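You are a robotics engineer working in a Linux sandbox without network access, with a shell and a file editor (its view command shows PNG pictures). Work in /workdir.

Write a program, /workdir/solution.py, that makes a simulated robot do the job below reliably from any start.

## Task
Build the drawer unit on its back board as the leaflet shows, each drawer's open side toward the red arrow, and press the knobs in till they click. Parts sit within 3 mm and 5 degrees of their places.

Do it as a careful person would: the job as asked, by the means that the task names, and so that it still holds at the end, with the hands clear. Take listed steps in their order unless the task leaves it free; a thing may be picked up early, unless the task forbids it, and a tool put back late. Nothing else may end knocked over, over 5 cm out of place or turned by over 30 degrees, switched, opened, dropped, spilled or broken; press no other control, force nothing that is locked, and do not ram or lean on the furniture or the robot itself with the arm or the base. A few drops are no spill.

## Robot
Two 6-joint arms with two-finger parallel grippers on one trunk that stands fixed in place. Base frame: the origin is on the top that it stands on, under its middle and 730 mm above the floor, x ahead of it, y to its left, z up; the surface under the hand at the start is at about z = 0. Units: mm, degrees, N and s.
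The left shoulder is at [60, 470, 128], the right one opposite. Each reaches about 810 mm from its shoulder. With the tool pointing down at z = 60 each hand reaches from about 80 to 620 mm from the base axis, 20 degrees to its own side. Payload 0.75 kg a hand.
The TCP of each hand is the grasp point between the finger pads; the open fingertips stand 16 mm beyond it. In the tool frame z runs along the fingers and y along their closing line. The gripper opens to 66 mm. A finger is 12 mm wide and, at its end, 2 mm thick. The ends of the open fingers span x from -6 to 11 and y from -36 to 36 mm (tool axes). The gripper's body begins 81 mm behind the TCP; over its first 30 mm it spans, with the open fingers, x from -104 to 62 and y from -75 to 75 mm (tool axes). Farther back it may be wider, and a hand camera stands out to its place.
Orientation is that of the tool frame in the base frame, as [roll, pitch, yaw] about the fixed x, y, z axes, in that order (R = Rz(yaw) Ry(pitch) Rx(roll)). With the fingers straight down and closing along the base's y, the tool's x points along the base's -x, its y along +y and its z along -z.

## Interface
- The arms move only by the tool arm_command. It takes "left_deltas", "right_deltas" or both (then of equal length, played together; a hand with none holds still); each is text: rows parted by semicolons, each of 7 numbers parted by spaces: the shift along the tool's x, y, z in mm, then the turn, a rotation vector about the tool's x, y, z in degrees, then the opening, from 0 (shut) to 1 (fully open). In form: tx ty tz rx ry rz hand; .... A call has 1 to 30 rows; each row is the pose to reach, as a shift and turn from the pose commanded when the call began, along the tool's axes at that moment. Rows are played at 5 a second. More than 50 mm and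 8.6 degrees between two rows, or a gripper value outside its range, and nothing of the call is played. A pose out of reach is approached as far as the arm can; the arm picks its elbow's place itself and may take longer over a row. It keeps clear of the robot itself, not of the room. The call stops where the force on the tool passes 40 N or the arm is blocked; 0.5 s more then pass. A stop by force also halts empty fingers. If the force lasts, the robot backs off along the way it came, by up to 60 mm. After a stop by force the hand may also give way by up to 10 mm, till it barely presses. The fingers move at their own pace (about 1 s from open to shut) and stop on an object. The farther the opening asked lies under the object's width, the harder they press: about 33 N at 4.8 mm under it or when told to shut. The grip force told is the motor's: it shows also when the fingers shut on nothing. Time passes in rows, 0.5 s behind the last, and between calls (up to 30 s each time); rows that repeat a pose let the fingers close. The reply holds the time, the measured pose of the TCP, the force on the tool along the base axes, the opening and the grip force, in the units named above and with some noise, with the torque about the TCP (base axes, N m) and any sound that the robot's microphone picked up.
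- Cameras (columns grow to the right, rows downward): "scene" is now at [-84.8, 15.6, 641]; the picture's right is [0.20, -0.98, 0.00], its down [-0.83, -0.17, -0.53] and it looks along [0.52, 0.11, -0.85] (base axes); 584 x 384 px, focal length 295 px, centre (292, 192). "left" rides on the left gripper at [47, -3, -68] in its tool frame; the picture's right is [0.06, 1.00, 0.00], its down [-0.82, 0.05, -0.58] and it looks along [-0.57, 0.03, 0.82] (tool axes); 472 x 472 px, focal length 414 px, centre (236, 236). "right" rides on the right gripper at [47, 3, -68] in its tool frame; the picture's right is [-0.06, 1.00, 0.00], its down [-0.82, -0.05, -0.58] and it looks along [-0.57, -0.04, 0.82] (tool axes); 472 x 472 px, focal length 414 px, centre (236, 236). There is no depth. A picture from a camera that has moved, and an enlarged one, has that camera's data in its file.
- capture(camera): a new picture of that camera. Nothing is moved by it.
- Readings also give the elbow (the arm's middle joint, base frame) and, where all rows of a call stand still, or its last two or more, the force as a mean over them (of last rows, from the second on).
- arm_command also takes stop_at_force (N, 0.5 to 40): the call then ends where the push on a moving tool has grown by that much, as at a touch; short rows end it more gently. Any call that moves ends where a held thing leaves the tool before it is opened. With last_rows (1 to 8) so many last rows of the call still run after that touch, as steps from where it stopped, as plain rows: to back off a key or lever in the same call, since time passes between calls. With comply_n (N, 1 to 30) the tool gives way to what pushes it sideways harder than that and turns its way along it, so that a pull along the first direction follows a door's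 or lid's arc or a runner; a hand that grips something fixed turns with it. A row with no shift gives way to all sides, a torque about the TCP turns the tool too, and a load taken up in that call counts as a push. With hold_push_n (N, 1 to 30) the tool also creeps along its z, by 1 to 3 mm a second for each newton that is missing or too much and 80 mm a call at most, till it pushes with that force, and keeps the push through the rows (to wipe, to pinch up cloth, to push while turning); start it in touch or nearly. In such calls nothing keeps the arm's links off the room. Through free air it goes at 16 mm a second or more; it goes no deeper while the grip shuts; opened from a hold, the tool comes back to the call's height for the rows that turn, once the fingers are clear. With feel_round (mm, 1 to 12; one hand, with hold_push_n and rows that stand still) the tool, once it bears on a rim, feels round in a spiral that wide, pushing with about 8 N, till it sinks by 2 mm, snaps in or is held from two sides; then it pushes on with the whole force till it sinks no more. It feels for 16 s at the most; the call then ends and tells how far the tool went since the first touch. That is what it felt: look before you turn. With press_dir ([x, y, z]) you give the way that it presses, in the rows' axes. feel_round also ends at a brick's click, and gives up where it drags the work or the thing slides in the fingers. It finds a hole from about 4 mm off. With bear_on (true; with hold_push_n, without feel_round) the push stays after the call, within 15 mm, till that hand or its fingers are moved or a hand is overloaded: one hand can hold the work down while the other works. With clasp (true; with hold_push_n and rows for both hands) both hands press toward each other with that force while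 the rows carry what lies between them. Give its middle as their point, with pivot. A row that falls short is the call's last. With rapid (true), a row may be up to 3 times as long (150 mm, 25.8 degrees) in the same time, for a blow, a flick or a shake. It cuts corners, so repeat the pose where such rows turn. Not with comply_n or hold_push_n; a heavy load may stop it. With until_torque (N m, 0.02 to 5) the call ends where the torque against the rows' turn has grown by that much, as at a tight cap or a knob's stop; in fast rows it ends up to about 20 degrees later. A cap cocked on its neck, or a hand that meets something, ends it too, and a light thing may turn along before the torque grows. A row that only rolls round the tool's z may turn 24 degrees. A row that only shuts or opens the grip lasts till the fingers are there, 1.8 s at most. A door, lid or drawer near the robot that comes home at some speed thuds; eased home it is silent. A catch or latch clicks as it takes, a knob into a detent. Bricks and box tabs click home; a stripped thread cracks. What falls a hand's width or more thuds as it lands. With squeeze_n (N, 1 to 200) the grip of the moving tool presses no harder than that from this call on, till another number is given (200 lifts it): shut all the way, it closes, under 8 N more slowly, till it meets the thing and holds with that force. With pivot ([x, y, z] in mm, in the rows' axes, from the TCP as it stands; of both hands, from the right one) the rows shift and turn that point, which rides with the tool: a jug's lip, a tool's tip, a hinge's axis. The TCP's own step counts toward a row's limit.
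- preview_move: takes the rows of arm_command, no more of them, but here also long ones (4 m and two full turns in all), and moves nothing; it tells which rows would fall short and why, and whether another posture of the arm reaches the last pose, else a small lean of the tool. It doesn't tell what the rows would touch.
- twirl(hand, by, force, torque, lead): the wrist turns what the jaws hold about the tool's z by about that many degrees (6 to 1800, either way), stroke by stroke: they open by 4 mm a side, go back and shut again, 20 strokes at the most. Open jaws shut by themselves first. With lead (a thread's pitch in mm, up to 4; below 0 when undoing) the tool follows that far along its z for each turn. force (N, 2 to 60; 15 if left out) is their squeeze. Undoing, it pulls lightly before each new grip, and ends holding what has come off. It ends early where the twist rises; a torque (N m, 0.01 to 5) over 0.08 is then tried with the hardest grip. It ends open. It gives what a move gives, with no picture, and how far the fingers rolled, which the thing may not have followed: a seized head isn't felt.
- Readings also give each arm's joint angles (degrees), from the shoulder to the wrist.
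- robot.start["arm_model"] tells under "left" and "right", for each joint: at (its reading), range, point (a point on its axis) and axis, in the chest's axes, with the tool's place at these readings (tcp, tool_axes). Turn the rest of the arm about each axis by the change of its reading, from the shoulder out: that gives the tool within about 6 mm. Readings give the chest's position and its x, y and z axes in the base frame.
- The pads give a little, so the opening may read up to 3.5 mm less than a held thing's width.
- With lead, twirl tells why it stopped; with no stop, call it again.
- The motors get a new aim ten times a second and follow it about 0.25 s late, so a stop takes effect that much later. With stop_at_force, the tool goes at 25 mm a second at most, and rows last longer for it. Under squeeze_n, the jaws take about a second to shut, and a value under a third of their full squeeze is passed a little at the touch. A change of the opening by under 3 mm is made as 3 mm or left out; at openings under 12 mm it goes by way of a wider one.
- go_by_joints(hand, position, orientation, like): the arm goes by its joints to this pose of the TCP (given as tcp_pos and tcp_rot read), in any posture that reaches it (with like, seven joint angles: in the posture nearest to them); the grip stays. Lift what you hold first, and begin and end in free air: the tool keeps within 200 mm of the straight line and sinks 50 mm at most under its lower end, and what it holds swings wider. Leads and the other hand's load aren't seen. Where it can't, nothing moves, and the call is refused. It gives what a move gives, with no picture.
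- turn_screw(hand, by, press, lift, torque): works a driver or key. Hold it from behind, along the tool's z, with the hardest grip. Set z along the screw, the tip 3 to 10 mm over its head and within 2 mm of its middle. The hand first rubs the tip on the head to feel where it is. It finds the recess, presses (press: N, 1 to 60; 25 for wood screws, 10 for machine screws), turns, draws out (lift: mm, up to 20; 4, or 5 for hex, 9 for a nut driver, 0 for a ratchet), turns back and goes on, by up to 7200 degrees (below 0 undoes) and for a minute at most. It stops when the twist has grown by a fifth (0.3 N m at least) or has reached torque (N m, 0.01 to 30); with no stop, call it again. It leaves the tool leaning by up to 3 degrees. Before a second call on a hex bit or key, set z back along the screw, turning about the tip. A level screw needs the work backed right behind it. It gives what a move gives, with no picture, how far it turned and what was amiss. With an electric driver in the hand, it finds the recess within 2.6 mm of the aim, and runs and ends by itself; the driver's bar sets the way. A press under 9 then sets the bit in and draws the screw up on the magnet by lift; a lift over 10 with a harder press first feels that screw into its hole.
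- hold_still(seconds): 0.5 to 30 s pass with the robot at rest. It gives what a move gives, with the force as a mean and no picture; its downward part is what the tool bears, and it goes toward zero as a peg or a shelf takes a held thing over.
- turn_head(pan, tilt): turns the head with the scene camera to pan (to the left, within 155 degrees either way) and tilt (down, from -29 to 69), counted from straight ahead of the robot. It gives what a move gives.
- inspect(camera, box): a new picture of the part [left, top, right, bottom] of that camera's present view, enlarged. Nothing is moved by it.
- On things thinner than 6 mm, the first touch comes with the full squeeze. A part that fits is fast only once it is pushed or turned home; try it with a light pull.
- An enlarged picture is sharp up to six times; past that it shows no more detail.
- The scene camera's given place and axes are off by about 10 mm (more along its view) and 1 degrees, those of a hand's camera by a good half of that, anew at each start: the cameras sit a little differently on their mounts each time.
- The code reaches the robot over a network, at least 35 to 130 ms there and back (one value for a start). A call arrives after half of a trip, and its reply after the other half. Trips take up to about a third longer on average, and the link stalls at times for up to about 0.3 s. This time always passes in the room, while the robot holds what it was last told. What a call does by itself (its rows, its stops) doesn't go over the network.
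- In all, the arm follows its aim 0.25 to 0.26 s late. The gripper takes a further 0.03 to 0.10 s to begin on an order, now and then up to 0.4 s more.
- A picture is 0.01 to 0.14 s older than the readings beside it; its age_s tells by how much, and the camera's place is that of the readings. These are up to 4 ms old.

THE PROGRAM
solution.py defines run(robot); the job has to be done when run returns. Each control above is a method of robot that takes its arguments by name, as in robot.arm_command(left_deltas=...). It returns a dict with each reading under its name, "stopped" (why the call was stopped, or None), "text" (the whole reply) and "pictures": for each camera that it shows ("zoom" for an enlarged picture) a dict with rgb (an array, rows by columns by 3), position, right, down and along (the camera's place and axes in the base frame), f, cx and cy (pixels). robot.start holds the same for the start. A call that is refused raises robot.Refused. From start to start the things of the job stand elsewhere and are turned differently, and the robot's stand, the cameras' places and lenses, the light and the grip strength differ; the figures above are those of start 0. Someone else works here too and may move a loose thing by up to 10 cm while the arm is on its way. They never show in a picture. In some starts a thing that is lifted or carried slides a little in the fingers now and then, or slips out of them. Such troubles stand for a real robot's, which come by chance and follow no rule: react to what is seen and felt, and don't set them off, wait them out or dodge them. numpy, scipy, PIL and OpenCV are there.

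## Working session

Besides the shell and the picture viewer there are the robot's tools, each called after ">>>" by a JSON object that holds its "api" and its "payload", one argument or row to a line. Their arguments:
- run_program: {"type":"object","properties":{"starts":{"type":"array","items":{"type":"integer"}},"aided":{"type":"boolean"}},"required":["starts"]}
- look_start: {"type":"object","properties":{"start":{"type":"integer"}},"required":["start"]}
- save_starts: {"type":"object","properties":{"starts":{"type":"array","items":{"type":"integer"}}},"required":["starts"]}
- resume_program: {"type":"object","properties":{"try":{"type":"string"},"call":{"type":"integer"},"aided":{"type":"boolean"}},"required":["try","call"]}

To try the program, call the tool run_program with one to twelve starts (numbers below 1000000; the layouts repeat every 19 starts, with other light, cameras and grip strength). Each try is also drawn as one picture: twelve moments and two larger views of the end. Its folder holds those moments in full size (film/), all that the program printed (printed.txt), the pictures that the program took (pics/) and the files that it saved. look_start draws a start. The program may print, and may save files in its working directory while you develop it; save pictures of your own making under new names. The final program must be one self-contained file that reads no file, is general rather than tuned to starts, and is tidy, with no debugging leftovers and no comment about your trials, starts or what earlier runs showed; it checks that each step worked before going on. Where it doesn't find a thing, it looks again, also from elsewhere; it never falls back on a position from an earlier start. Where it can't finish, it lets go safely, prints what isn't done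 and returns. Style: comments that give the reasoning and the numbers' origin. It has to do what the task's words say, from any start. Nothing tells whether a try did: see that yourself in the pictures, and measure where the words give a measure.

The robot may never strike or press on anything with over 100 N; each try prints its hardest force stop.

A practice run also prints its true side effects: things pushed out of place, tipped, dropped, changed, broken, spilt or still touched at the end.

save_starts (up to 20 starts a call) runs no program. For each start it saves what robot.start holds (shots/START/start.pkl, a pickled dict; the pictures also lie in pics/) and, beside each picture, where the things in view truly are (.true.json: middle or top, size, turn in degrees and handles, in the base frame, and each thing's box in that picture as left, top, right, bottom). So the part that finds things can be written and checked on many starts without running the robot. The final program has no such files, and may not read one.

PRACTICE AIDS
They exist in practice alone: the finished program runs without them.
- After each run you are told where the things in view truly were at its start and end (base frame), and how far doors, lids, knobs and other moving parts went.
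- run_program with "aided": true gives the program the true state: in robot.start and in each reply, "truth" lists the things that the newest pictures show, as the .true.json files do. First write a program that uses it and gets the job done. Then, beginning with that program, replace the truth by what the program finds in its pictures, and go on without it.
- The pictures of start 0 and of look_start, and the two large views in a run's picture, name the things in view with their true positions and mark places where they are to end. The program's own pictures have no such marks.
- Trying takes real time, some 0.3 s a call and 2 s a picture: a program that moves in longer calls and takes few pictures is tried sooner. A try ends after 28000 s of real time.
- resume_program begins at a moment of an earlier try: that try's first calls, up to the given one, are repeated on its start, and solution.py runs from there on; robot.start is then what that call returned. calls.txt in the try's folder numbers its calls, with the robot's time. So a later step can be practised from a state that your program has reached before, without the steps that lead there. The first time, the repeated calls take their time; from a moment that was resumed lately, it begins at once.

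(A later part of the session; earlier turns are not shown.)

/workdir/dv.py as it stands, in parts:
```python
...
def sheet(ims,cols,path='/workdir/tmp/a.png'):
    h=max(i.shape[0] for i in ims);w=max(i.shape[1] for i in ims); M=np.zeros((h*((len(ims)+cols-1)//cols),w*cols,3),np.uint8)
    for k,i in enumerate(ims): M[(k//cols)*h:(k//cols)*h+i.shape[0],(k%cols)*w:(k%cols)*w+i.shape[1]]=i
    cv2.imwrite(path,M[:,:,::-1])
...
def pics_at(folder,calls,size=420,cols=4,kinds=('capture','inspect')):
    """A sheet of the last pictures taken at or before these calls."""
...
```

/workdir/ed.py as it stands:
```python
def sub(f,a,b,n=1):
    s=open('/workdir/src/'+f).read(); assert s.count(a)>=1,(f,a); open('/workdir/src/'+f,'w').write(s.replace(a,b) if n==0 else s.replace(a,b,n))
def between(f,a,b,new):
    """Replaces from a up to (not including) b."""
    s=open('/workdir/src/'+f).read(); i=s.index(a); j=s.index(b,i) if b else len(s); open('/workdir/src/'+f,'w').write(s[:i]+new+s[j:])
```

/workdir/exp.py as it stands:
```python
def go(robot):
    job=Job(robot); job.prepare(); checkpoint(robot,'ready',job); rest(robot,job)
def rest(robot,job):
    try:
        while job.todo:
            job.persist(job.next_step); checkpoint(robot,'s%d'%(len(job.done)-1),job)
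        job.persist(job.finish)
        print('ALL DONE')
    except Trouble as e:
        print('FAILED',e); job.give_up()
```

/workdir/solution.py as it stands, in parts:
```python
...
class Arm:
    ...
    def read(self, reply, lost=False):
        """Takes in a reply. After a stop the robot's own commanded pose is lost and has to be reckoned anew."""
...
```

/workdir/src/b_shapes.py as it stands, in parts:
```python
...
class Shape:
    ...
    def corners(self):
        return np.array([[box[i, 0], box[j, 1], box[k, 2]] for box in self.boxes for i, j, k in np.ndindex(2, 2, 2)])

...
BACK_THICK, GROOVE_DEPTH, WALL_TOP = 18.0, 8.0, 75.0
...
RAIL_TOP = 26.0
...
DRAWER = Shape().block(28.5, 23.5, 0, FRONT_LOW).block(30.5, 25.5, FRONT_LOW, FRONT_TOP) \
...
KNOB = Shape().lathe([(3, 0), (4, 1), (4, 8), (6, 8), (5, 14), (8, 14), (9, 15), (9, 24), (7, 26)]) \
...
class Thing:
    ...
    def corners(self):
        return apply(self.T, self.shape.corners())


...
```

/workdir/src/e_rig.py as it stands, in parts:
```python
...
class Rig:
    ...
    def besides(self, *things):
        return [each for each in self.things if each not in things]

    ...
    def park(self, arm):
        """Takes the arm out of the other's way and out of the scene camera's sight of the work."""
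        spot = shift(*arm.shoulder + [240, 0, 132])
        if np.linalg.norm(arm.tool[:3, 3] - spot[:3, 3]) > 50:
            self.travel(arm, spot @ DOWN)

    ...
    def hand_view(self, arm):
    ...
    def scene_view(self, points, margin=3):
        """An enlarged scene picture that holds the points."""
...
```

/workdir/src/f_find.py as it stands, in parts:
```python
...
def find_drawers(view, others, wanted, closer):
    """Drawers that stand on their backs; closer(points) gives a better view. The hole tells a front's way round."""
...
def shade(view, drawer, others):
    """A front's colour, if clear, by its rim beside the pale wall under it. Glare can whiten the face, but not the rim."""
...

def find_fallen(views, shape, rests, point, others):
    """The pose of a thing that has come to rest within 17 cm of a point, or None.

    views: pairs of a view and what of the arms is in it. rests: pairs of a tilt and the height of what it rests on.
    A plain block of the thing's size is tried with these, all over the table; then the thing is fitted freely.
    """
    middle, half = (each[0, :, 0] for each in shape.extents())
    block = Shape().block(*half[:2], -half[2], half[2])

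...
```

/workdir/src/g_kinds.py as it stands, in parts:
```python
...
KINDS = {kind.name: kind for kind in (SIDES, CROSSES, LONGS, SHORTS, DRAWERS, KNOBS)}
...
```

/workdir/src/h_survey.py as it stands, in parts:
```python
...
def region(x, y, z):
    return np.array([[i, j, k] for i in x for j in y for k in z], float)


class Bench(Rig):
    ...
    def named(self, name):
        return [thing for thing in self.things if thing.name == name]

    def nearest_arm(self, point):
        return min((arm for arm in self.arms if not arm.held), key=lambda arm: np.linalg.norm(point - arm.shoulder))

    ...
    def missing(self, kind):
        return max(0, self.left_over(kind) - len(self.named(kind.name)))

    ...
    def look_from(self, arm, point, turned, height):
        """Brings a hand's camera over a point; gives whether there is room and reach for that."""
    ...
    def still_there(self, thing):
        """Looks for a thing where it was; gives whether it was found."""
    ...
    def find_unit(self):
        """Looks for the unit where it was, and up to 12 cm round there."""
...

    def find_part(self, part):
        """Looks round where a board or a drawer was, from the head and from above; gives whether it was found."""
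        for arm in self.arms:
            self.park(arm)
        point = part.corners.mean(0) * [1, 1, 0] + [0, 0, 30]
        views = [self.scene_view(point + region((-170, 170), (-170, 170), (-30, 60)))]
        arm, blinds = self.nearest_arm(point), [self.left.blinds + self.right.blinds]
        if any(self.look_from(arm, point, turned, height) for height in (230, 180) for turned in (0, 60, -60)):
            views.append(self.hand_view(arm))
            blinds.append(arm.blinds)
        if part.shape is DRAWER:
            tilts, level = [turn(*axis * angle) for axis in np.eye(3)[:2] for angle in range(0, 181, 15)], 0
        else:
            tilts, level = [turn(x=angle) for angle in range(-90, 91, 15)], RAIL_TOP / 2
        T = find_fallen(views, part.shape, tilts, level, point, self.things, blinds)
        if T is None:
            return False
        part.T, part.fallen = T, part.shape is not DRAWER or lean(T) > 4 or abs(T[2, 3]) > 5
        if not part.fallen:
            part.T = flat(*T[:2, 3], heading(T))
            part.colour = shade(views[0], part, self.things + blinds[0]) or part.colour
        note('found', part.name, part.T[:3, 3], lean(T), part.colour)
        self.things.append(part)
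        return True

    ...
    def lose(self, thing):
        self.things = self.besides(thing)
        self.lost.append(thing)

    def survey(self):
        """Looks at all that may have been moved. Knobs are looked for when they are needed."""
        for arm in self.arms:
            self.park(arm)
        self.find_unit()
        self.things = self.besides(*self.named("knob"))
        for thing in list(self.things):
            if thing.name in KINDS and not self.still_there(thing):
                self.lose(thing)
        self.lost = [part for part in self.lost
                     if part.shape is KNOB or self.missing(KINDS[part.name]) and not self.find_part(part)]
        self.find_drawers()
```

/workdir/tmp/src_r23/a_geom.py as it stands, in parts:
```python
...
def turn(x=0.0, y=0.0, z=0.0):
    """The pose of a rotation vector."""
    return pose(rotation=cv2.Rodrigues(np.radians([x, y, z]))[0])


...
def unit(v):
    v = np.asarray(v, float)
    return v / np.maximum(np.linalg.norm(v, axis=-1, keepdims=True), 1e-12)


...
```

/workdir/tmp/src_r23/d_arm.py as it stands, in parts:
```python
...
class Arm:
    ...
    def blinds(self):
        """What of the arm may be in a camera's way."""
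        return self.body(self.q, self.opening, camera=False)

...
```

```bash
cd /workdir && export OMP_NUM_THREADS=1 OPENBLAS_NUM_THREADS=1 && python3 - <<'E'
from ed import *
between('h_survey.py','    def find_part(self, part):','        part.T, part.fallen =','''    def find_part(self, part):
        """Looks round where a board or a drawer was, from the head and from above; gives whether it was found."""
        for arm in self.arms:
            self.park(arm)
        point = part.corners.mean(0) * [1, 1, 0] + [0, 0, 30]
        views = [(self.scene_view(point + region((-170, 170), (-170, 170), (-30, 60))), self.left.blinds + self.right.blinds)]
        arm = self.nearest_arm(point)
        for turns in ((0, 30, -30), (70, -70, 110, -110)):
            if any(self.look_from(arm, point, turned, height) for height in (230, 180) for turned in turns):
                views.append((self.hand_view(arm), arm.blinds))
            T = find_fallen(views, part.shape, DRAWER_FALLS if part.shape is DRAWER else BOARD_FALLS, point, self.things)
            if T is not None:
                break
        else:
            return False
''')
sub('h_survey.py','shade(views[0], part, self.things + blinds[0])','shade(views[0][0], part, self.things + views[0][1])')
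between('h_survey.py','    def survey(self):',None,'''    def find_lost(self):
        self.lost = [part for part in self.lost
                     if part.shape is KNOB or self.missing(KINDS[part.name]) and not self.find_part(part)]
        for arm in self.arms:
            self.park(arm)

    def survey(self):
        """Looks at all that may have been moved. Knobs are looked for when they are needed."""
        for arm in self.arms:
            self.park(arm)
        self.find_unit()
        self.things = self.besides(*self.named("knob"))
        parts = [thing for thing in self.things if thing.name in KINDS]
        self.find_lost()        # first, since what has fallen may hide the others
        moved = [part for part in parts if not self.still_there(part)]
        for part in moved:
            self.lose(part)
        if moved:
            self.find_lost()
        self.find_drawers()
''')
sub('f_find.py','''def find_fallen(''','''# A board comes to rest on the table, in the rack's slots, on its rails or on the unit.
UNIT_TOP = BACK_THICK + WALL_TOP
BOARD_FALLS = [(turn(x=angle), level) for level, angles in ((0, (-75, -60, -45, -30, 30, 45, 60, 75, 90)), (8, [0]),
                                                           (RAIL_TOP, range(-75, 91, 15)), (UNIT_TOP, [90])) for angle in angles]
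DRAWER_FALLS = [(turn(*axis * angle), level) for level, angles in ((0, range(-75, 91, 15)), (UNIT_TOP, [90]))
                for angle in angles for axis in np.eye(3)[:2]]


def find_fallen(''')
E
python3 sn.py 24 3 'D:none' 'call 700' found,plan,set,TROUBLE,'again drawer' | head -0;  python3 sn.py 24 3 'checkpoint s11' 'call 689' found,plan,set,TROUBLE,'again drawer' | head -20;  python3 -c "
from dv import *
sheet(pics_at('runs/024_start3',[572,600,625],450),3)"; ls runs/024_start3/ck*
```

```text
plan drawer pale 222.0 ('right', ([299.4, -260.6, 91.3]), 38, 57, ([202. , -38.1, 24.5])) t 1003.4 call 588
  set down True [0.7 -0.2 -0.9 0.0 0.4 -0.1]
found drawer [198.3 -36.6 23.8] 88.8 pale
plan drawer pale 222.0 ('right', ([198.3, -36.6 , 23.8]), 46, 57, ([202. , -38.1, 24.5])) t 1053.1 call 609
  set down True [0.4 -1.2 -0.2 0.1 -0.0 -0.3]
found drawer [197.9 -35.6 23.9] 88.9 pale
plan drawer pale 222.0 ('right', ([197.9, -35.6, 23.9]), 46, 57, ([202. , -38.1, 24.5])) t 1101.8 call 629
  set down True [0.7 -0.5 -0.4 0.0 0.2 -0.0]
found drawer [198.7 -35.9 23.6] 88.8 pale
plan drawer pale 222.0 ('right', ([198.7 , -35.9, 23.6]), 46, 57, ([202. , -38.1, 24.5])) t 1149.9 call 649
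  set down True [0.5 -0.1 -0.6 0.2 0.0 -0.1]
found drawer [198.3 -35.7 23.6] 88.8 pale
plan drawer pale 222.0 ('right', ([198.3, -35.7, 23.6]), 46, 57, ([202. , -38.1, 24.5])) t 1198.4 call 669
  set down True [-0.9 -0.1 -0.3 0.1 -0.1 -0.1]
found drawer [196.7 -36.1 23.6] 88.9 pale
runs/024_start3/ck_032_ready.pkl
runs/024_start3/ck_057_r.pkl
runs/024_start3/ck_097_s0.pkl
runs/024_start3/ck_1118_r.pkl
runs/024_start3/ck_1221_r.pkl
runs/024_start3/ck_123_r.pkl
runs/024_start3/ck_1322_r.pkl
runs/024_start3/ck_144_s1.pkl
runs/024_start3/ck_184_s2.pkl
runs/024_start3/ck_206_r.pkl
runs/024_start3/ck_243_s3.pkl
runs/024_start3/ck_280_s4.pkl
runs/024_start3/ck_300_r.pkl
runs/024_start3/ck_354_s5.pkl
runs/024_start3/ck_386_s6.pkl
runs/024_start3/ck_410_s7.pkl
runs/024_start3/ck_428_r.pkl
runs/024_start3/ck_442_r.pkl
runs/024_start3/ck_467_s8.pkl
runs/024_start3/ck_492_s9.pkl
runs/024_start3/ck_503_r.pkl
runs/024_start3/ck_520_r.pkl
runs/024_start3/ck_544_s10.pkl
runs/024_start3/ck_560_r.pkl
runs/024_start3/ck_588_s11.pkl
runs/024_start3/ck_692_r.pkl
runs/024_start3/ck_794_r.pkl
runs/024_start3/ck_896_r.pkl
runs/024_start3/ck_998_r.pkl
```

View /workdir/tmp/a.png

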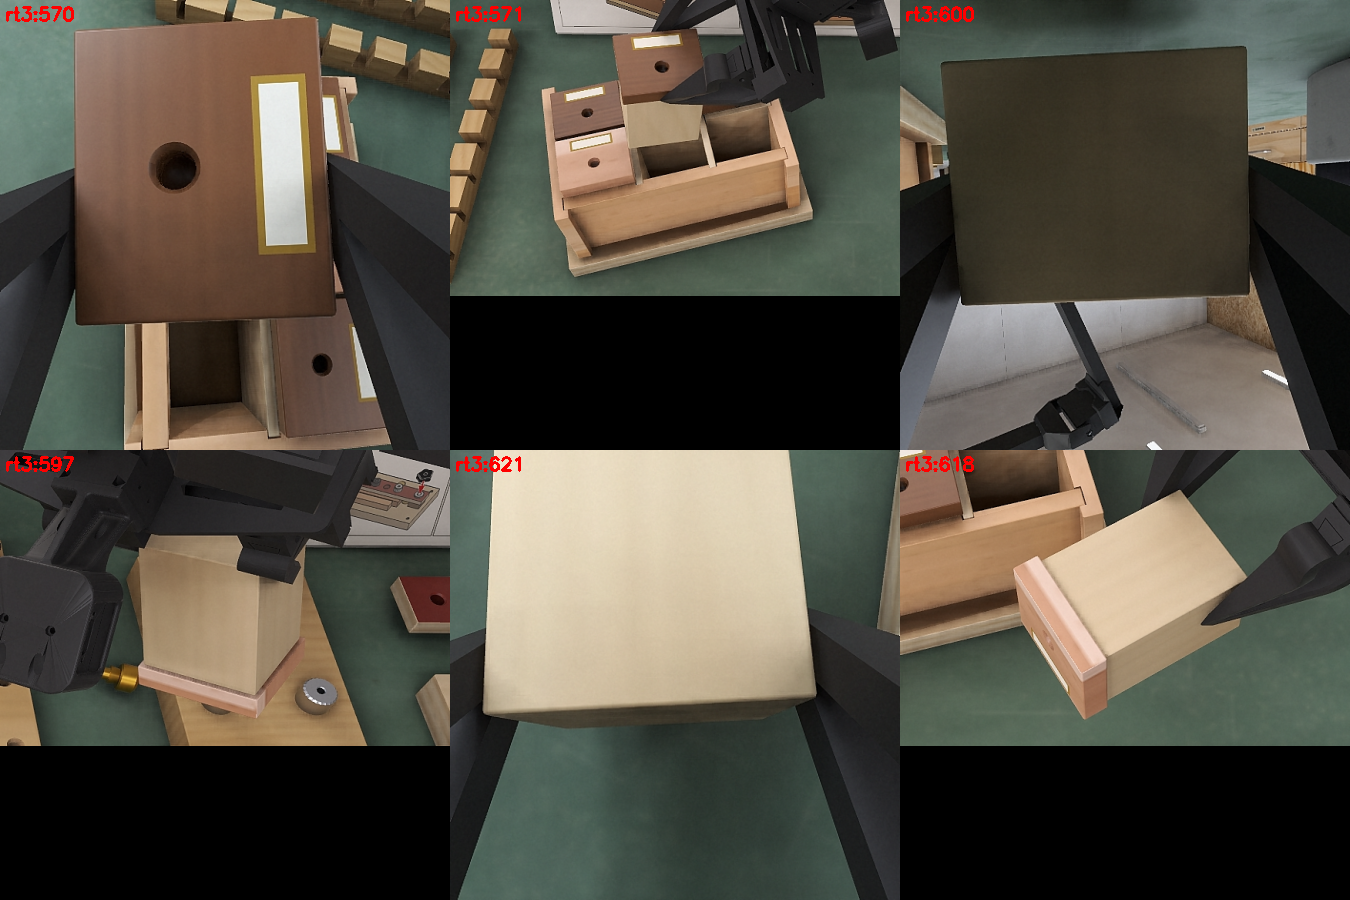

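```bash
cd /workdir; ls; wc -l src/*; cat build.sh; ./build.sh exp.py && python3 -c "import ast;ast.parse(open('solution.py').read())"
```

```text
__pycache__
build.sh
cal0.py
cases.py
ck.py
devlib.py
devrec.py
dg.py
drops.py
dv.py
ed.py
exp.py
exp1.py
exp_drop.py
exp_m.py
fr.py
fr2.py
meas.py
mont.py
pfit.py
pics
rp.sh
runs
shots
slide.py
slips.py
sn.py
solution.py
src
srv0.py
srv1.py
srv2.py
start0
summ.py
t.py
t1.py
t10.py
t11.py
t12.py
t2.py
t3.py
t4.py
t5.py
t6.py
t7.py
t8.py
t9.py
tm.py
tmp
tr.py
tw.py
vis0.py
    69 src/a_geom.py
   239 src/b_shapes.py
   269 src/c_vision.py
   255 src/d_arm.py
   274 src/e_rig.py
   174 src/f_find.py
   205 src/g_kinds.py
   215 src/h_survey.py
   210 src/i_plan.py
   407 src/j_job.py
    17 src/z_run.py
  2334 total
#!/bin/bash
# build.sh [exp.py]: with an argument, a development build
cd /workdir
if [ -n "$1" ]; then cat src/[a-y]_*.py devrec.py "$1" > solution.py; else cat src/[a-z]_*.py > solution.py; fi
python3 -m py_compile solution.py && wc -l solution.py
2388 solution.py
```

```bash
cd /workdir; cat src/a_geom.py src/b_shapes.py
```

```text
from collections import Counter, namedtuple
from functools import lru_cache
from itertools import product

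import numpy as np
import cv2
from scipy.ndimage import gaussian_filter1d
from scipy.optimize import least_squares
from scipy.spatial.transform import Rotation

# ---------------------------------------------------------------- poses
# A pose is a 4 x 4 matrix; lengths are in mm, angles in degrees.


def pose(position=(0, 0, 0), rotation=np.eye(3)):
    T = np.eye(4)
    T[:3, :3], T[:3, 3] = rotation, position
    return T


def shift(x=0.0, y=0.0, z=0.0):
    return pose((x, y, z))


def turn(x=0.0, y=0.0, z=0.0):
    """The pose of a rotation vector."""
    return pose(rotation=cv2.Rodrigues(np.radians([x, y, z]))[0])


def inv(T):
    return pose(-T[:3, :3].T @ T[:3, 3], T[:3, :3].T)


def apply(T, points):
    return np.asarray(points, float) @ T[:3, :3].T + T[:3, 3]


def to_step(T):
    """Shift and rotation vector of a pose, as six numbers."""
    return np.r_[T[:3, 3], Rotation.from_matrix(T[:3, :3]).as_rotvec(degrees=True)]


def from_step(step):
    return shift(*step[:3]) @ turn(*step[3:])


def unit(v):
    v = np.asarray(v, float)
    return v / np.maximum(np.linalg.norm(v, axis=-1, keepdims=True), 1e-12)


def wrap(angle):
    return (angle + 180.0) % 360.0 - 180.0


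def heading(T):
    return np.degrees(np.arctan2(T[1, 0], T[0, 0]))


def lean(T):
    """How far the z axis of a pose stands off the vertical."""
    return np.degrees(np.arccos(np.clip(T[2, 2], -1, 1)))


def flat(x, y, yaw, z=0.0):
    return shift(x, y, z) @ turn(z=yaw)


DOWN = turn(y=180)      # the tool pointing down, its camera looking along the base's x


# ---------------------------------------------------------------- the kit's shapes
class Shape:
    """The edges that a camera can see of a thing, and boxes that stand for its bulk."""

    def __init__(self):
        self.samples = np.zeros((0, 13))    # point, direction, the two faces' normals, rounding (-1: smooth)
        self.boxes = []

    def edge(self, a, b, first, second, rounding=0.0, margin=1.2, spacing=1.5):
        a, b = np.array(a, float), np.array(b, float)
        length = np.linalg.norm(b - a)
        margin = min(margin, 0.35 * length)
        along = np.linspace(margin, length - margin, max(5, int(length / spacing)))
        rest = np.r_[unit(b - a), first, second, rounding]
        rows = np.c_[a + along[:, None] * rest[:3], np.tile(rest, (len(along), 1))]
        self.samples = np.r_[self.samples, rows]
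        return self

    def prism(self, outline, low, high, frame=np.eye(4), rounding=0.0):
        """The edges of an anticlockwise outline, drawn out along the frame's z."""
        corners = np.array(outline, float)
        sides = unit(np.roll(corners, -1, 0) - corners)
        normals = np.c_[sides[:, 1], -sides[:, 0], 0 * sides[:, 0]] @ frame[:3, :3].T
        for i, (a, b) in enumerate(zip(corners, np.roll(corners, -1, 0))):
            for z, up in ((low, -1), (high, 1)):
                self.edge(apply(frame, [*a, z]), apply(frame, [*b, z]), normals[i], up * frame[:3, 2], rounding)
            if sides[i - 1, 0] * sides[i, 1] > sides[i - 1, 1] * sides[i, 0]:       # an outer corner
                self.edge(apply(frame, [*a, low]), apply(frame, [*a, high]), normals[i - 1], normals[i], rounding)
        return self

    def mark(self, outline, z):
        """A figure that is painted on a face that looks up."""
        for a, b in zip(outline, outline[1:] + outline[:1]):
            self.edge([*a, z], [*b, z], UP, UP, margin=0.8, spacing=1.0)
        return self

    def ring(self, x, y, z, radius, count=24):
        angles = np.radians(np.arange(count) * 360 / count)
        out, zero = np.c_[np.cos(angles), np.sin(angles), 0 * angles], np.zeros((count, 1))
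        rows = np.c_[[x, y, z] + radius * out, np.cross(UP, out), zero + UP, zero + UP, zero]
        self.samples = np.r_[self.samples, rows]
        return self

    def lathe(self, profile, count=36):
        """A body turned about z from (radius, z) corners. Its lengthwise edges count only as outlines."""
        corners = np.array(profile, float)
        sides = unit(np.diff(corners, axis=0))
        normals = np.r_[[-UP], np.c_[sides[:, 1], 0 * sides[:, 1], -sides[:, 0]], [UP]]
        points = np.c_[corners[:, 0], 0 * corners[:, 0], corners[:, 1]]
        section, before, after = Shape(), turn(z=-180 / count), turn(z=180 / count)
        for k, point in enumerate(points):
            if k and sides[k - 1, 1] > 0:
                section.edge(points[k - 1], point, apply(before, normals[k]), apply(after, normals[k]), -1, 0.5, 0.8)
            if np.cross(normals[k + 1], normals[k])[1] > 0:     # an outer corner
                section.samples = np.r_[section.samples, [[*point, 0, 1, 0, *normals[k], *normals[k + 1], 0]]]
        for k in range(count):
            turned = apply(turn(z=k * 360 / count), section.samples[:, :12].reshape(-1, 3)).reshape(-1, 12)
            self.samples = np.r_[self.samples, np.c_[turned, section.samples[:, 12]]]
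        return self

    def box(self, low, high):
        self.boxes.append(np.sort(np.array([low, high], float), axis=0))
        return self

    def block(self, x, y, low, high):
        return self.prism(rectangle(x, y), low, high, rounding=0.6).box([-x, -y, low], [x, y, high])

    def add(self, shape, T=np.eye(4)):
        """Takes in a shape that stands square to this one."""
        directions = (shape.samples[:, 3:12].reshape(-1, 3) @ T[:3, :3].T).reshape(-1, 9)
        self.samples = np.r_[self.samples, np.c_[apply(T, shape.samples[:, :3]), directions, shape.samples[:, 12]]]
        for box in shape.boxes:
            self.box(*apply(T, box))
        return self

    @lru_cache(maxsize=None)
    def corners(self):
        return np.array([[box[i, 0], box[j, 1], box[k, 2]] for box in self.boxes for i, j, k in np.ndindex(2, 2, 2)])

    @lru_cache(maxsize=None)
    def extents(self):
        """The middles and half sizes, as columns, of a box round the whole and then of each box."""
        boxes = np.array([[self.corners().min(0), self.corners().max(0)], *self.boxes])[..., None]
        return boxes.mean(1), np.ptp(boxes, axis=1) / 2

    @lru_cache(maxsize=None)
    def cloud(self, spacing=12.0):
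        """Points all over the boxes' faces."""
        points = []
        for low, high in self.boxes:
            counts = np.ceil((high - low) / spacing).astype(int)
            grid = np.indices(counts + 1).reshape(3, -1).T / counts
            points.append(low + (high - low) * grid[((grid == 0) | (grid == 1)).any(1)])
        return np.concatenate(points)


def rectangle(x, y, middle=(0, 0)):
    return [(middle[0] + i * x, middle[1] + j * y) for i, j in ((-1, -1), (1, -1), (1, 1), (-1, 1))]


UP = np.array([0.0, 0.0, 1.0])

# All sizes were measured on the kit's parts in enlarged pictures. The unit's frame lies on the back
# board's upper face, in the middle between the grooves: x along the cross boards, y toward the arrow.
BACK_THICK, GROOVE_DEPTH, WALL_TOP = 18.0, 8.0, 75.0
SIDE_X, CROSS_Y, DIVIDER_X = 99.0, 57.0, 32.0
PLAY = 0.25             # on each side of a board in its groove


def back_board_shape():
    shape = Shape().prism(rectangle(115, 92.5, (0, 12.5)), -BACK_THICK, 0, rounding=0.6)
    inner, outer, end = SIDE_X - 6 - PLAY, SIDE_X + 6 + PLAY, 71 + PLAY
    near, far = CROSS_Y - 6 - PLAY, CROSS_Y + 6 + PLAY
    for s in (1, -1):
        shape.edge([s * outer, -end, 0], [s * outer, end, 0], UP, [-s, 0, 0])
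        shape.edge([s * inner, -near, 0], [s * inner, near, 0], UP, [s, 0, 0])
        shape.edge([-inner, s * near, 0], [inner, s * near, 0], UP, [0, s, 0])
        shape.edge([-inner, s * far, 0], [inner, s * far, 0], UP, [0, -s, 0])
        for t in (1, -1):
            shape.edge([s * inner, t * end, 0], [s * outer, t * end, 0], UP, [0, -t, 0])
            shape.edge([s * inner, t * far, 0], [s * inner, t * end, 0], UP, [s, 0, 0])
        shape.box([s * outer, -80, -GROOVE_DEPTH], [s * 115, 105, 0])
        shape.box([-inner, s * far, -GROOVE_DEPTH], [inner, s * end, 0])
    shape.box([-115, end, -GROOVE_DEPTH], [115, 105, 0]).box([-115, -80, -GROOVE_DEPTH], [115, -end, 0])
    shape.box([-inner, -near, -GROOVE_DEPTH], [inner, near, 0])
    shape.box([-115, -80, -BACK_THICK], [115, 105, -GROOVE_DEPTH])
    return shape.mark([(-17.3, 76.5), (17.3, 76.5), (0, 97.7)], 0)


# A board's frame lies in the middle of its lower edge: x along it, z up, its grooves on the side of +y.
def grooved_shape(length, grooves):
    outline = [(-length / 2, -6), (length / 2, -6), (length / 2, 6)]
    for middle, width in sorted(grooves, reverse=True):
        a, b = middle + width / 2 + PLAY, middle - width / 2 - PLAY
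        outline += [(a, 6), (a, 2.25), (b, 2.25), (b, 6)]
    shape = Shape().prism(outline + [(-length / 2, 6)], 0, 83, rounding=0.6)
    ends = [p[0] for p in outline[2:] if p[1] == 6] + [-length / 2]
    for a, b in zip(ends[::2], ends[1::2]):
        shape.box([a, 2.25, 0], [b, 6, 83])
    return shape.box([-length / 2, -6, 0], [length / 2, 2.25, 83])


def divider_shape(length, slots, from_top):
    """A 6 mm board with slots through half its height."""
    half, lower, upper, shape = length / 2, [], [], Shape()
    cuts = [x + s * (3 + PLAY) for x in slots for s in (-1, 1)]
    for a, b in zip(cuts[::2], cuts[1::2]):
        if from_top:
            upper = [(b, 75), (b, 37.25), (a, 37.25), (a, 75)] + upper
        else:
            lower += [(a, 0), (a, 37.75), (b, 37.75), (b, 0)]
    for a, b in zip([-half] + cuts[1::2], cuts[::2] + [half]):
        shape.box([a, -3, 0], [b, 3, 75])
    shape.box([-half, -3, 0 if from_top else 37.75], [half, 3, 37.25 if from_top else 75])
    outline = [(-half, 0)] + lower + [(half, 0), (half, 75)] + upper + [(-half, 75)]
    return shape.prism(outline, -3, 3, turn(x=90), rounding=0.6)


BACK_BOARD = back_board_shape()
SIDE_BOARD = grooved_shape(142, [(-CROSS_Y, 12), (0, 6), (CROSS_Y, 12)])
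CROSS_BOARD = grooved_shape(193, [(-DIVIDER_X, 6), (DIVIDER_X, 6)])
LONG_DIVIDER = divider_shape(193, [-DIVIDER_X, DIVIDER_X], True)
SHORT_DIVIDER = divider_shape(109, [0], False)

# The rack holds the boards upright, 8 mm above the table and 41 mm apart.
RACK_ORDER = [("short divider", SHORT_DIVIDER)] * 2 + [("long divider", LONG_DIVIDER)] \
    + [("cross board", CROSS_BOARD)] * 2 + [("side board", SIDE_BOARD)] * 2
RACK_PLACES = [flat(41 * (k - 3), 0, -90, 8) for k in range(7)]
RACK = Shape()
for (_, board), place in zip(RACK_ORDER, RACK_PLACES):
    RACK.add(board, place)
RAIL_TOP = 26.0
RAILS = Shape()
SLOT_WALLS = [place[0, 3] + s * (board.corners()[:, 1].max() + 0.4) for (_, board), place in zip(RACK_ORDER, RACK_PLACES) for s in (-1, 1)]
for y in (-35, 35):
    RAILS.box([-145, y - 11, 0], [145, y + 11, 8])
    for a, b in zip([-145] + SLOT_WALLS[1::2], SLOT_WALLS[::2] + [145]):
        RAILS.mark(rectangle((b - a) / 2, 11, ((a + b) / 2, y)), RAIL_TOP).box([a, y - 11, 8], [b, y + 11, RAIL_TOP])

# A drawer stands on its back, with its front up; its label and its open side lie toward +y.
FRONT_LOW, FRONT_TOP, HOLE_Y = 75.5, 88.5, -5.0
DRAWER_FRONT = Shape().mark(rectangle(30.3, 25.3), FRONT_TOP).mark(rectangle(16.5, 4.05, (0, 16.65)), FRONT_TOP) \
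    .ring(0, HOLE_Y, FRONT_TOP, 5.1)
DRAWER = Shape().block(28.5, 23.5, 0, FRONT_LOW).block(30.5, 25.5, FRONT_LOW, FRONT_TOP) \
    .mark(rectangle(16.5, 4.05, (0, 16.65)), FRONT_TOP).ring(0, HOLE_Y, FRONT_TOP, 5.1) \
    .add(Shape().mark(rectangle(23.5, 35.25, (0, -40.25)), 23.5), turn(x=-90))        # the rim of its 5 mm walls

# A knob's frame lies at the tip of its 8 mm peg, z toward its head.
PEG, KNOB_TOP, KNOB_RADIUS = 8.0, 26.0, 9.0
KNOB = Shape().lathe([(3, 0), (4, 1), (4, 8), (6, 8), (5, 14), (8, 14), (9, 15), (9, 24), (7, 26)]) \
    .box([-6.3, -6.3, 15], [6.3, 6.3, 25]).box([-8.3, -3.4, 15], [8.3, 3.4, 25]).box([-3.4, -8.3, 15], [3.4, 8.3, 25]) \
    .box([-2.8, -2.8, 1], [2.8, 2.8, 15])
LYING = shift(z=KNOB_RADIUS) @ turn(y=-90) @ shift(z=-13)       # a knob on its side, its peg toward +x
KNOB_ABOUT_NECK = Shape().add(KNOB, shift(z=-15))

# In N, from the volumes of the wood and the brass.
WEIGHTS = {"side board": 0.65, "cross board": 0.85, "long divider": 0.4, "short divider": 0.2, "drawer": 0.6, "knob": 0.3}

# What stands about: the knobs' strip, the tray of the kit next door, the leaflet and the cameras' pole.
STRIP = Shape().block(145, 16, 0, 17)
for k in range(6):
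    STRIP.ring(50 * k - 125, 0, 17, 5.2)
TRAY = Shape().block(130, 55, 0, 23).box([-120, -45, 23], [120, 45, 42])
LEAFLET_LEAN = turn(y=30)
LEAFLET = Shape().prism(rectangle(0.5, 211, (0.5, 0)), 0, 305).box([0, -211, 0], [1, 211, 305])
POLE = Shape().box([-48, -48, 0], [48, 48, 20])
for z in range(0, 400, 80):         # it leans back to the head's axis, 160 mm behind its foot
    POLE.box([-45 - 0.27 * z, -25, z], [25 - 0.27 * z, 25, z + 80])


class Thing:
    def __init__(self, name, shape, T, colour=None, fallen=False):
        self.name, self.shape, self.T, self.colour, self.fallen = name, shape, T, colour, fallen

    @property
    def corners(self):
        return apply(self.T, self.shape.corners())


class Wall(Thing):
    """A side board in its groove: it goes with the unit, but leans outward at a touch."""

    def __init__(self, unit, place):
        self.unit, self.place = unit, place
        super().__init__("wall", SIDE_BOARD, self.seat)

    @property
    def seat(self):
        return self.unit.T @ self.place

    @property
    def T(self):
        return self.seat @ turn(x=self.lean)

    @T.setter
    def T(self, T):
        self.lean = to_step(inv(self.seat) @ T)[3]
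```

```bash
cd /workdir; cat src/c_vision.py
```

```text
# ---------------------------------------------------------------- fitting shapes to pictures
class View:
    """A picture and the pose of its camera (x to the right, y down, z along the view)."""

    def __init__(self, picture, T=None):
        self.rgb = np.ascontiguousarray(picture["rgb"][..., :3]).astype(np.float32)
        self.size = np.array(self.rgb.shape[1::-1])
        self.f, self.centre = picture["f"], np.array([picture["cx"], picture["cy"]])
        u, _, vt = np.linalg.svd(np.c_[picture["right"], picture["down"], picture["along"]])
        self.given = pose(picture["position"], u @ vt)
        self.T = self.given if T is None else T
        self.maps, self.heed = {}, 1.0      # heed: the pixels in which a search may use edges

    def pixels(self, local):
        return local[..., :2] / np.maximum(local[..., 2:], 1.0) * self.f + self.centre

    def project(self, points):
        return self.pixels(apply(inv(self.T), points))

    def on_level(self, pixel, z):
        """The point at height z that a pixel shows."""
        ray = self.T[:3, :3] @ np.r_[(np.asarray(pixel) - self.centre) / self.f, 1]
        return self.T[:3, 3] + ray * (z - self.T[2, 3]) / ray[2]

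    def shows(self, pixels, margin=0.0):
        return ((pixels > margin) & (pixels < self.size - margin)).all(-1)

    def colours(self, pixels):
        at = (np.atleast_2d(pixels).reshape(-1, np.shape(pixels)[-2] if np.ndim(pixels) > 1 else 1, 2) - 0.5)
        at = at.astype(np.float32)
        found = cv2.remap(self.rgb, at[..., 0], at[..., 1], cv2.INTER_CUBIC, borderMode=cv2.BORDER_REPLICATE)
        return found.reshape(np.shape(pixels)[:-1] + (3,))

    def edge_maps(self, blur):
        """For 12 directions: near 1 on an edge across that direction, falling off within `blur` pixels."""
        if blur not in self.maps:
            smooth = cv2.GaussianBlur(self.rgb, (0, 0), 0.8)
            gx, gy = (cv2.Sobel(smooth, cv2.CV_32F, i, 1 - i) / 8 for i in (1, 0))
            xx, xy, yy = (gx * gx).sum(2), (gx * gy).sum(2), (gy * gy).sum(2)
            strength, angle = np.sqrt(xx + yy), 0.5 * np.arctan2(2 * xy, xx - yy)
            strength = np.clip((strength - 3) / 12, 0, 1) * self.heed       # grain stays under 3 levels a pixel
            maps = [strength * np.cos(angle - k * np.pi / 12) ** 16 for k in range(12)]
            self.maps[blur] = np.array([cv2.GaussianBlur(m.astype(np.float32), (0, 0), blur) for m in maps])
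        return self.maps[blur]


def shrunk(picture, f):
    """The picture, scaled down if its focal length is over f."""
    scale = min(1.0, f / picture["f"])
    rgb = cv2.resize(np.ascontiguousarray(picture["rgb"]), None, fx=scale, fy=scale, interpolation=cv2.INTER_AREA)
    return dict(picture, rgb=rgb, **{key: picture[key] * scale for key in ("f", "cx", "cy")})


def hidden(points, eye, things):
    """Which of the points lie behind a box of the things, as seen from the eye."""
    behind = np.zeros(len(points), bool)
    for thing in things:
        local = inv(thing.T)
        start = apply(local, points)
        step = apply(local, eye) - start
        step[abs(step) < 1e-9] = 1e-9
        boxes = np.reshape(thing.shape.boxes, (-1, 2, 1, 3))
        a, b = (boxes[:, 0] - start) / step, (boxes[:, 1] - start) / step
        behind |= (np.maximum(np.minimum(a, b).max(2), 0) < np.minimum(np.maximum(a, b).min(2), 1)).any(0)
    return behind


def visible_edges(view, camera, shape, T, others=(), spacing=3.0):
    """Points and directions (in the shape's frame) of the edges that the camera sees of a shape at T."""
    relative = inv(camera) @ T
    eye = inv(relative)[:3, 3]
    point, along, first, second, rounding = np.split(shape.samples, [3, 6, 9, 12], axis=1)
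    sight = unit(eye - point)
    facing = np.c_[(first * sight).sum(1), (second * sight).sum(1)]
    # A rounded edge shows where the line of sight grazes it, or, between two faces in view, at its middle.
    between = unit(first + second)
    grazing = unit(np.cross(along, sight))
    grazing *= np.sign((grazing * between).sum(1, keepdims=True))
    outline = facing.min(1, keepdims=True) < 0
    seen = point + np.maximum(rounding, 0) * (np.where(outline, grazing, between) - first - second)
    local = apply(relative, seen)
    keep = np.where(rounding < 0, outline & (facing.max(1, keepdims=True) > 0), facing.max(1, keepdims=True) > 0.04)[:, 0]
    keep &= (local[:, 2] > 15) & view.shows(view.pixels(local), 4)
    keep &= np.linalg.norm(np.cross(along, sight), axis=1) > 0.15
    index = np.flatnonzero(keep)
    cells = np.floor(view.pixels(local[index]) / spacing).astype(int)
    index = index[np.unique(cells[:, 0] * 4096 + cells[:, 1], return_index=True)[1]]
    clear = apply(T, point[index] + 0.15 * between[index] + 0.3 * sight[index])
    index = index[~hidden(clear, camera[:3, 3], [Thing("", shape, T), *others])]
    return seen[index], along[index]


def image_normals(view, relative, points, along):
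    pixels = view.pixels(apply(relative, points))
    tangent = unit(view.pixels(apply(relative, points + 0.1 * along)) - pixels)
    return pixels, np.c_[-tangent[:, 1], tangent[:, 0]]


def find_edges(view, pixels, normals, reach):
    """How far along each normal the nearest good edge lies, and its contrast (0 where there is none)."""
    if not len(pixels):
        return np.zeros((2, 0))
    steps, reach = np.arange(-np.ceil(reach.max()) - 2.5, np.ceil(reach.max()) + 2.6, 0.5), reach[:, None]
    line = pixels[:, None] + steps[:, None] * normals[:, None]
    sideways = np.c_[normals[:, 1], -normals[:, 0]][:, None]
    profile = sum(view.colours(line + k * sideways) for k in (-1.2, 0, 1.2)) / 3
    slope = np.linalg.norm(gaussian_filter1d(profile, 1.4, axis=1, order=1), axis=2) * 2
    peak = np.zeros(slope.shape, bool)
    peak[:, 1:-1] = (slope[:, 1:-1] >= slope[:, :-2]) & (slope[:, 1:-1] > slope[:, 2:])
    merit = np.sqrt(slope) * peak * (abs(steps) <= reach) * np.exp(-0.5 * (steps / reach) ** 2)
    rows, best = np.arange(len(pixels)), np.clip(merit.argmax(1), 1, len(steps) - 2)
    before, top, after = (slope[rows, best + k] for k in (-1, 0, 1))
    offset = steps[best] + 0.25 * (before - after) / np.minimum(before - 2 * top + after, -1e-6)
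    return offset, np.where((merit[rows, best] > 0) & (top > 6), top, 0.0)


class Fit:
    """Finds the numbers x that lay shapes on the edges in pictures.

    links: (view, shape, place, others), where place(x) gives the camera's and the shape's pose.
    spread: how far each number is expected to lie from 0.
    """

    def __init__(self, links, spread, reaches=(6, 4, 2.5, 1.5), start=None):
        self.links, self.spread = links, np.array(spread, float)
        self.x = np.zeros(len(spread)) if start is None else np.array(start, float)
        for reach in reaches:
            self.match(reach)
            for _ in range(3):
                self.improve(max(0.35, reach / 4))
        self.match(reaches[-1])
        on_edge = [abs(miss) < 0.8 for miss in np.split(self.misses(self.x), np.cumsum([len(m[0]) for m in self.matches])[:-1])]
        self.hits = np.array([each.sum() for each in on_edge])
        self.share = self.hits.sum() / max(1, self.expected.sum())
        # To choose between fits: edges found count for a fit, and edges missed against it.
        self.merit = np.concatenate([m[4][each] for m, each in zip(self.matches, on_edge)]).sum() - 0.6 * self.votes

    def match(self, reach):
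        self.matches, self.expected, self.votes = [], np.zeros(len(self.links), int), 0.0
        for k, (view, shape, place, others) in enumerate(self.links):
            camera, T = place(self.x)
            points, along = visible_edges(view, camera, shape, T, others)
            pixels, normals = image_normals(view, inv(camera) @ T, points, along)
            # The shapes are true to about a third of a millimetre, which is more than a pixel close to a camera.
            coarse = np.maximum(0.35 * view.f / apply(inv(camera) @ T, points)[:, 2], 1.0)
            offset, contrast = find_edges(view, pixels, normals, np.maximum(reach, 1.5 * coarse))
            # The points of one straight edge share their error, so together they count as 12 at the most.
            lines = np.round(np.c_[9 * along, np.cross(points, along) / 3]) @ 101.0 ** np.arange(6)
            _, line, counts = np.unique(lines, return_inverse=True, return_counts=True)
            votes, good = 1 / (1 + counts[line] / 12), contrast > 0
            self.expected[k], self.votes = len(points), self.votes + votes.sum()
            self.matches.append((points[good], (pixels + offset[:, None] * normals)[good],
                                 (normals / coarse[:, None])[good], np.minimum(contrast[good] / 25, 1.0), votes[good]))

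    def misses(self, x):
        result = []
        for (view, _, place, _), (points, pixels, normals, *_) in zip(self.links, self.matches):
            camera, T = place(x)
            result.append(((view.pixels(apply(inv(camera) @ T, points)) - pixels) * normals).sum(1))
        return np.concatenate(result)

    def improve(self, tolerance):
        miss = self.misses(self.x)
        slopes = np.stack([(self.misses(self.x + 1e-3 * e) - miss) / 1e-3 for e in np.eye(len(self.x))], 1)
        # An edge of good contrast is found to about 0.8 pixels.
        weight = np.concatenate([m[3] * m[4] for m in self.matches]) / (1 + (miss / tolerance) ** 2) / 0.8 ** 2
        self.covariance = np.linalg.inv((slopes.T * weight) @ slopes + np.diag(self.spread ** -2))
        self.x = self.x - self.covariance @ ((slopes.T * weight) @ miss + self.x / self.spread ** 2)


def edge_scores(view, relatives, points, along, blur):
    """The mean edge strength under a shape's points, for each of many poses in the camera's frame."""
    maps, relatives, scores = view.edge_maps(blur), np.asarray(relatives, np.float32), []
    ends = np.r_[np.c_[points, np.ones(len(points))], np.c_[along, np.zeros(len(points))]].T.astype(np.float32)
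    for part in np.array_split(relatives, 1 + len(relatives) // 400):
        (x, dx), (y, dy), (z, dz) = (np.hsplit(part[:, k] @ ends, 2) for k in range(3))
        x, y = x / np.maximum(z, 1), y / np.maximum(z, 1)
        direction = (np.arctan2(dx - x * dz, y * dz - dy) * np.float32(12 / np.pi) + 24.5).astype(np.int32) % 12
        column, row = ((v * np.float32(view.f) + np.float32(c)).astype(np.int32) for v, c in zip((x, y), view.centre))
        inside = (column > 0) & (column < view.size[0]) & (row > 0) & (row < view.size[1])
        scores.append((maps.take((direction * view.size[1] + row) * view.size[0] + column, mode="clip") * inside).mean(1))
    return np.concatenate(scores)


def scan(view, shape, poses, offsets, step, in_all=False):
    """How well a shape falls on edges, for each of some poses with each of many offsets that lie `step` apart.

    in_all: not the mean over its edges but the sum, so that a pose that shows few of them has no advantage.
    """
    pixel = np.linalg.norm(poses[0][:3, 3] - view.T[:3, 3]) / view.f
    blur = float(np.clip(round(0.6 * step / pixel), 1, 6))
    scores = np.zeros((len(poses), len(offsets)))
    for k, each in enumerate(poses):
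        points, along = visible_edges(view, view.T, shape, each, (), 2 * blur)
        relatives = np.tile(inv(view.T) @ each, (len(offsets), 1, 1))
        relatives[:, :3, 3] += offsets @ view.T[:3, :3]
        if len(points) and len(offsets):
            scores[k] = edge_scores(view, relatives, points[::1 + len(points) // 90], along[::1 + len(points) // 90], blur)
            scores[k] *= len(points) * (blur * pixel) ** 2 if in_all else 1
    return scores


def search(view, shape, T, reach, yaws, step, count=1, apart=40.0):
    """The poses, shifted from T by up to reach along x and y and turned by the yaws, that best fall on edges."""
    offsets = np.mgrid[-reach[0]:reach[0] + 1:step, -reach[1]:reach[1] + 1:step, :1].reshape(3, -1).T
    offsets = offsets[view.shows(view.project(T[:3, 3] + offsets))]
    turned, found = [slid(T, 0, 0, yaw) for yaw in yaws], []
    scores = scan(view, shape, turned, offsets, step)
    while len(found) < count and scores.size and scores.max() > 0:
        k, best = np.unravel_index(scores.argmax(), scores.shape)
        found.append(shift(*offsets[best]) @ turned[k])
        scores[:, np.linalg.norm(offsets - offsets[best], axis=1) < apart] = 0
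    return found


def likeliest(views, thing, poses, others, count=4):
    """Those of many poses near a thing's own that best fall on edges in the views, and that differ by 5 mm or more."""
    poses, scores, found = np.asarray(poses), np.zeros(len(poses)), []
    for view in views:
        points, along = visible_edges(view, view.T, thing.shape, thing.T, others, 6)
        if len(points) > 10:
            sparse = slice(None, None, 1 + len(points) // 150)
            score = edge_scores(view, inv(view.T) @ poses, points[sparse], along[sparse], 4.0)
            scores += (score - score.mean()) / (score.std() + 1e-9)
    corners = poses[:, :3] @ np.insert(thing.shape.corners(), 3, 1, axis=1).T
    while len(found) < count and scores.max() > -np.inf:
        found.append(poses[scores.argmax()])
        scores[abs(corners - corners[scores.argmax()]).max((1, 2)) < 5] = -np.inf
    return found


def slid(T, x, y, yaw):
    """A pose moved over the table, and turned about the vertical through its own origin."""
    return pose(T[:3, 3] + [x, y, 0], (turn(z=yaw) @ T)[:3, :3])


def settle(view, shape, T, others=(), reaches=(5, 3, 2, 1.5)):
    """Slides a shape over the table onto the edges near it; gives the share of its edges found, and its pose."""
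    fit = Fit([(view, shape, lambda x: (view.T, slid(T, *x)), others)], [8, 8, 10], reaches)
    return fit.share * (fit.hits[0] >= 12), slid(T, *fit.x)


def aim_view(view, things, others, reach):
    """The camera poses, up to `reach` pixels off the view's own, from which the things' edges best fall on edges."""
    edges = [visible_edges(view, view.T, t.shape, t.T, [o for o in things + others if o is not t], 8) for t in things]
    points = np.concatenate([apply(t.T, e[0]) for t, e in zip(things, edges)])
    along = np.concatenate([e[1] @ t.T[:3, :3].T for t, e in zip(things, edges)])
    if len(points) < 20:
        return []
    step, sparse = reach / 22, slice(None, None, 1 + len(points) // 200)
    # Turning the camera stands in for shifting it sideways, too; the roll and the distance are off in proportion.
    trials = np.mgrid[-22:23, -22:23, -3:4, -1:2].reshape(4, -1).T
    relatives = np.tile(np.eye(4), (len(trials), 1, 1))
    relatives[:, :3, :3] = Rotation.from_rotvec(trials[:, :3] * [1, 1, 3.5] * step / view.f).as_matrix()
    relatives[:, 2, 3] = trials[:, 3] * 3 * step
    relatives = relatives @ inv(view.T)
    scores, found = edge_scores(view, relatives, points[sparse], along[sparse], max(2.0, round(0.7 * step))), []
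    for _ in range(3):
        found.append(inv(relatives[scores.argmax()]))
        scores[abs(trials - trials[scores.argmax()])[:, :2].max(1) < 3] = 0
    return found


def blobs(mask, least):
    """Middle, area and mask of each patch of a mask."""
    count, labels, stats, middles = cv2.connectedComponentsWithStats(mask.astype(np.uint8))
    return [(middles[i] + 0.5, stats[i, 4], labels == i) for i in range(1, count) if stats[i, 4] >= least]
```

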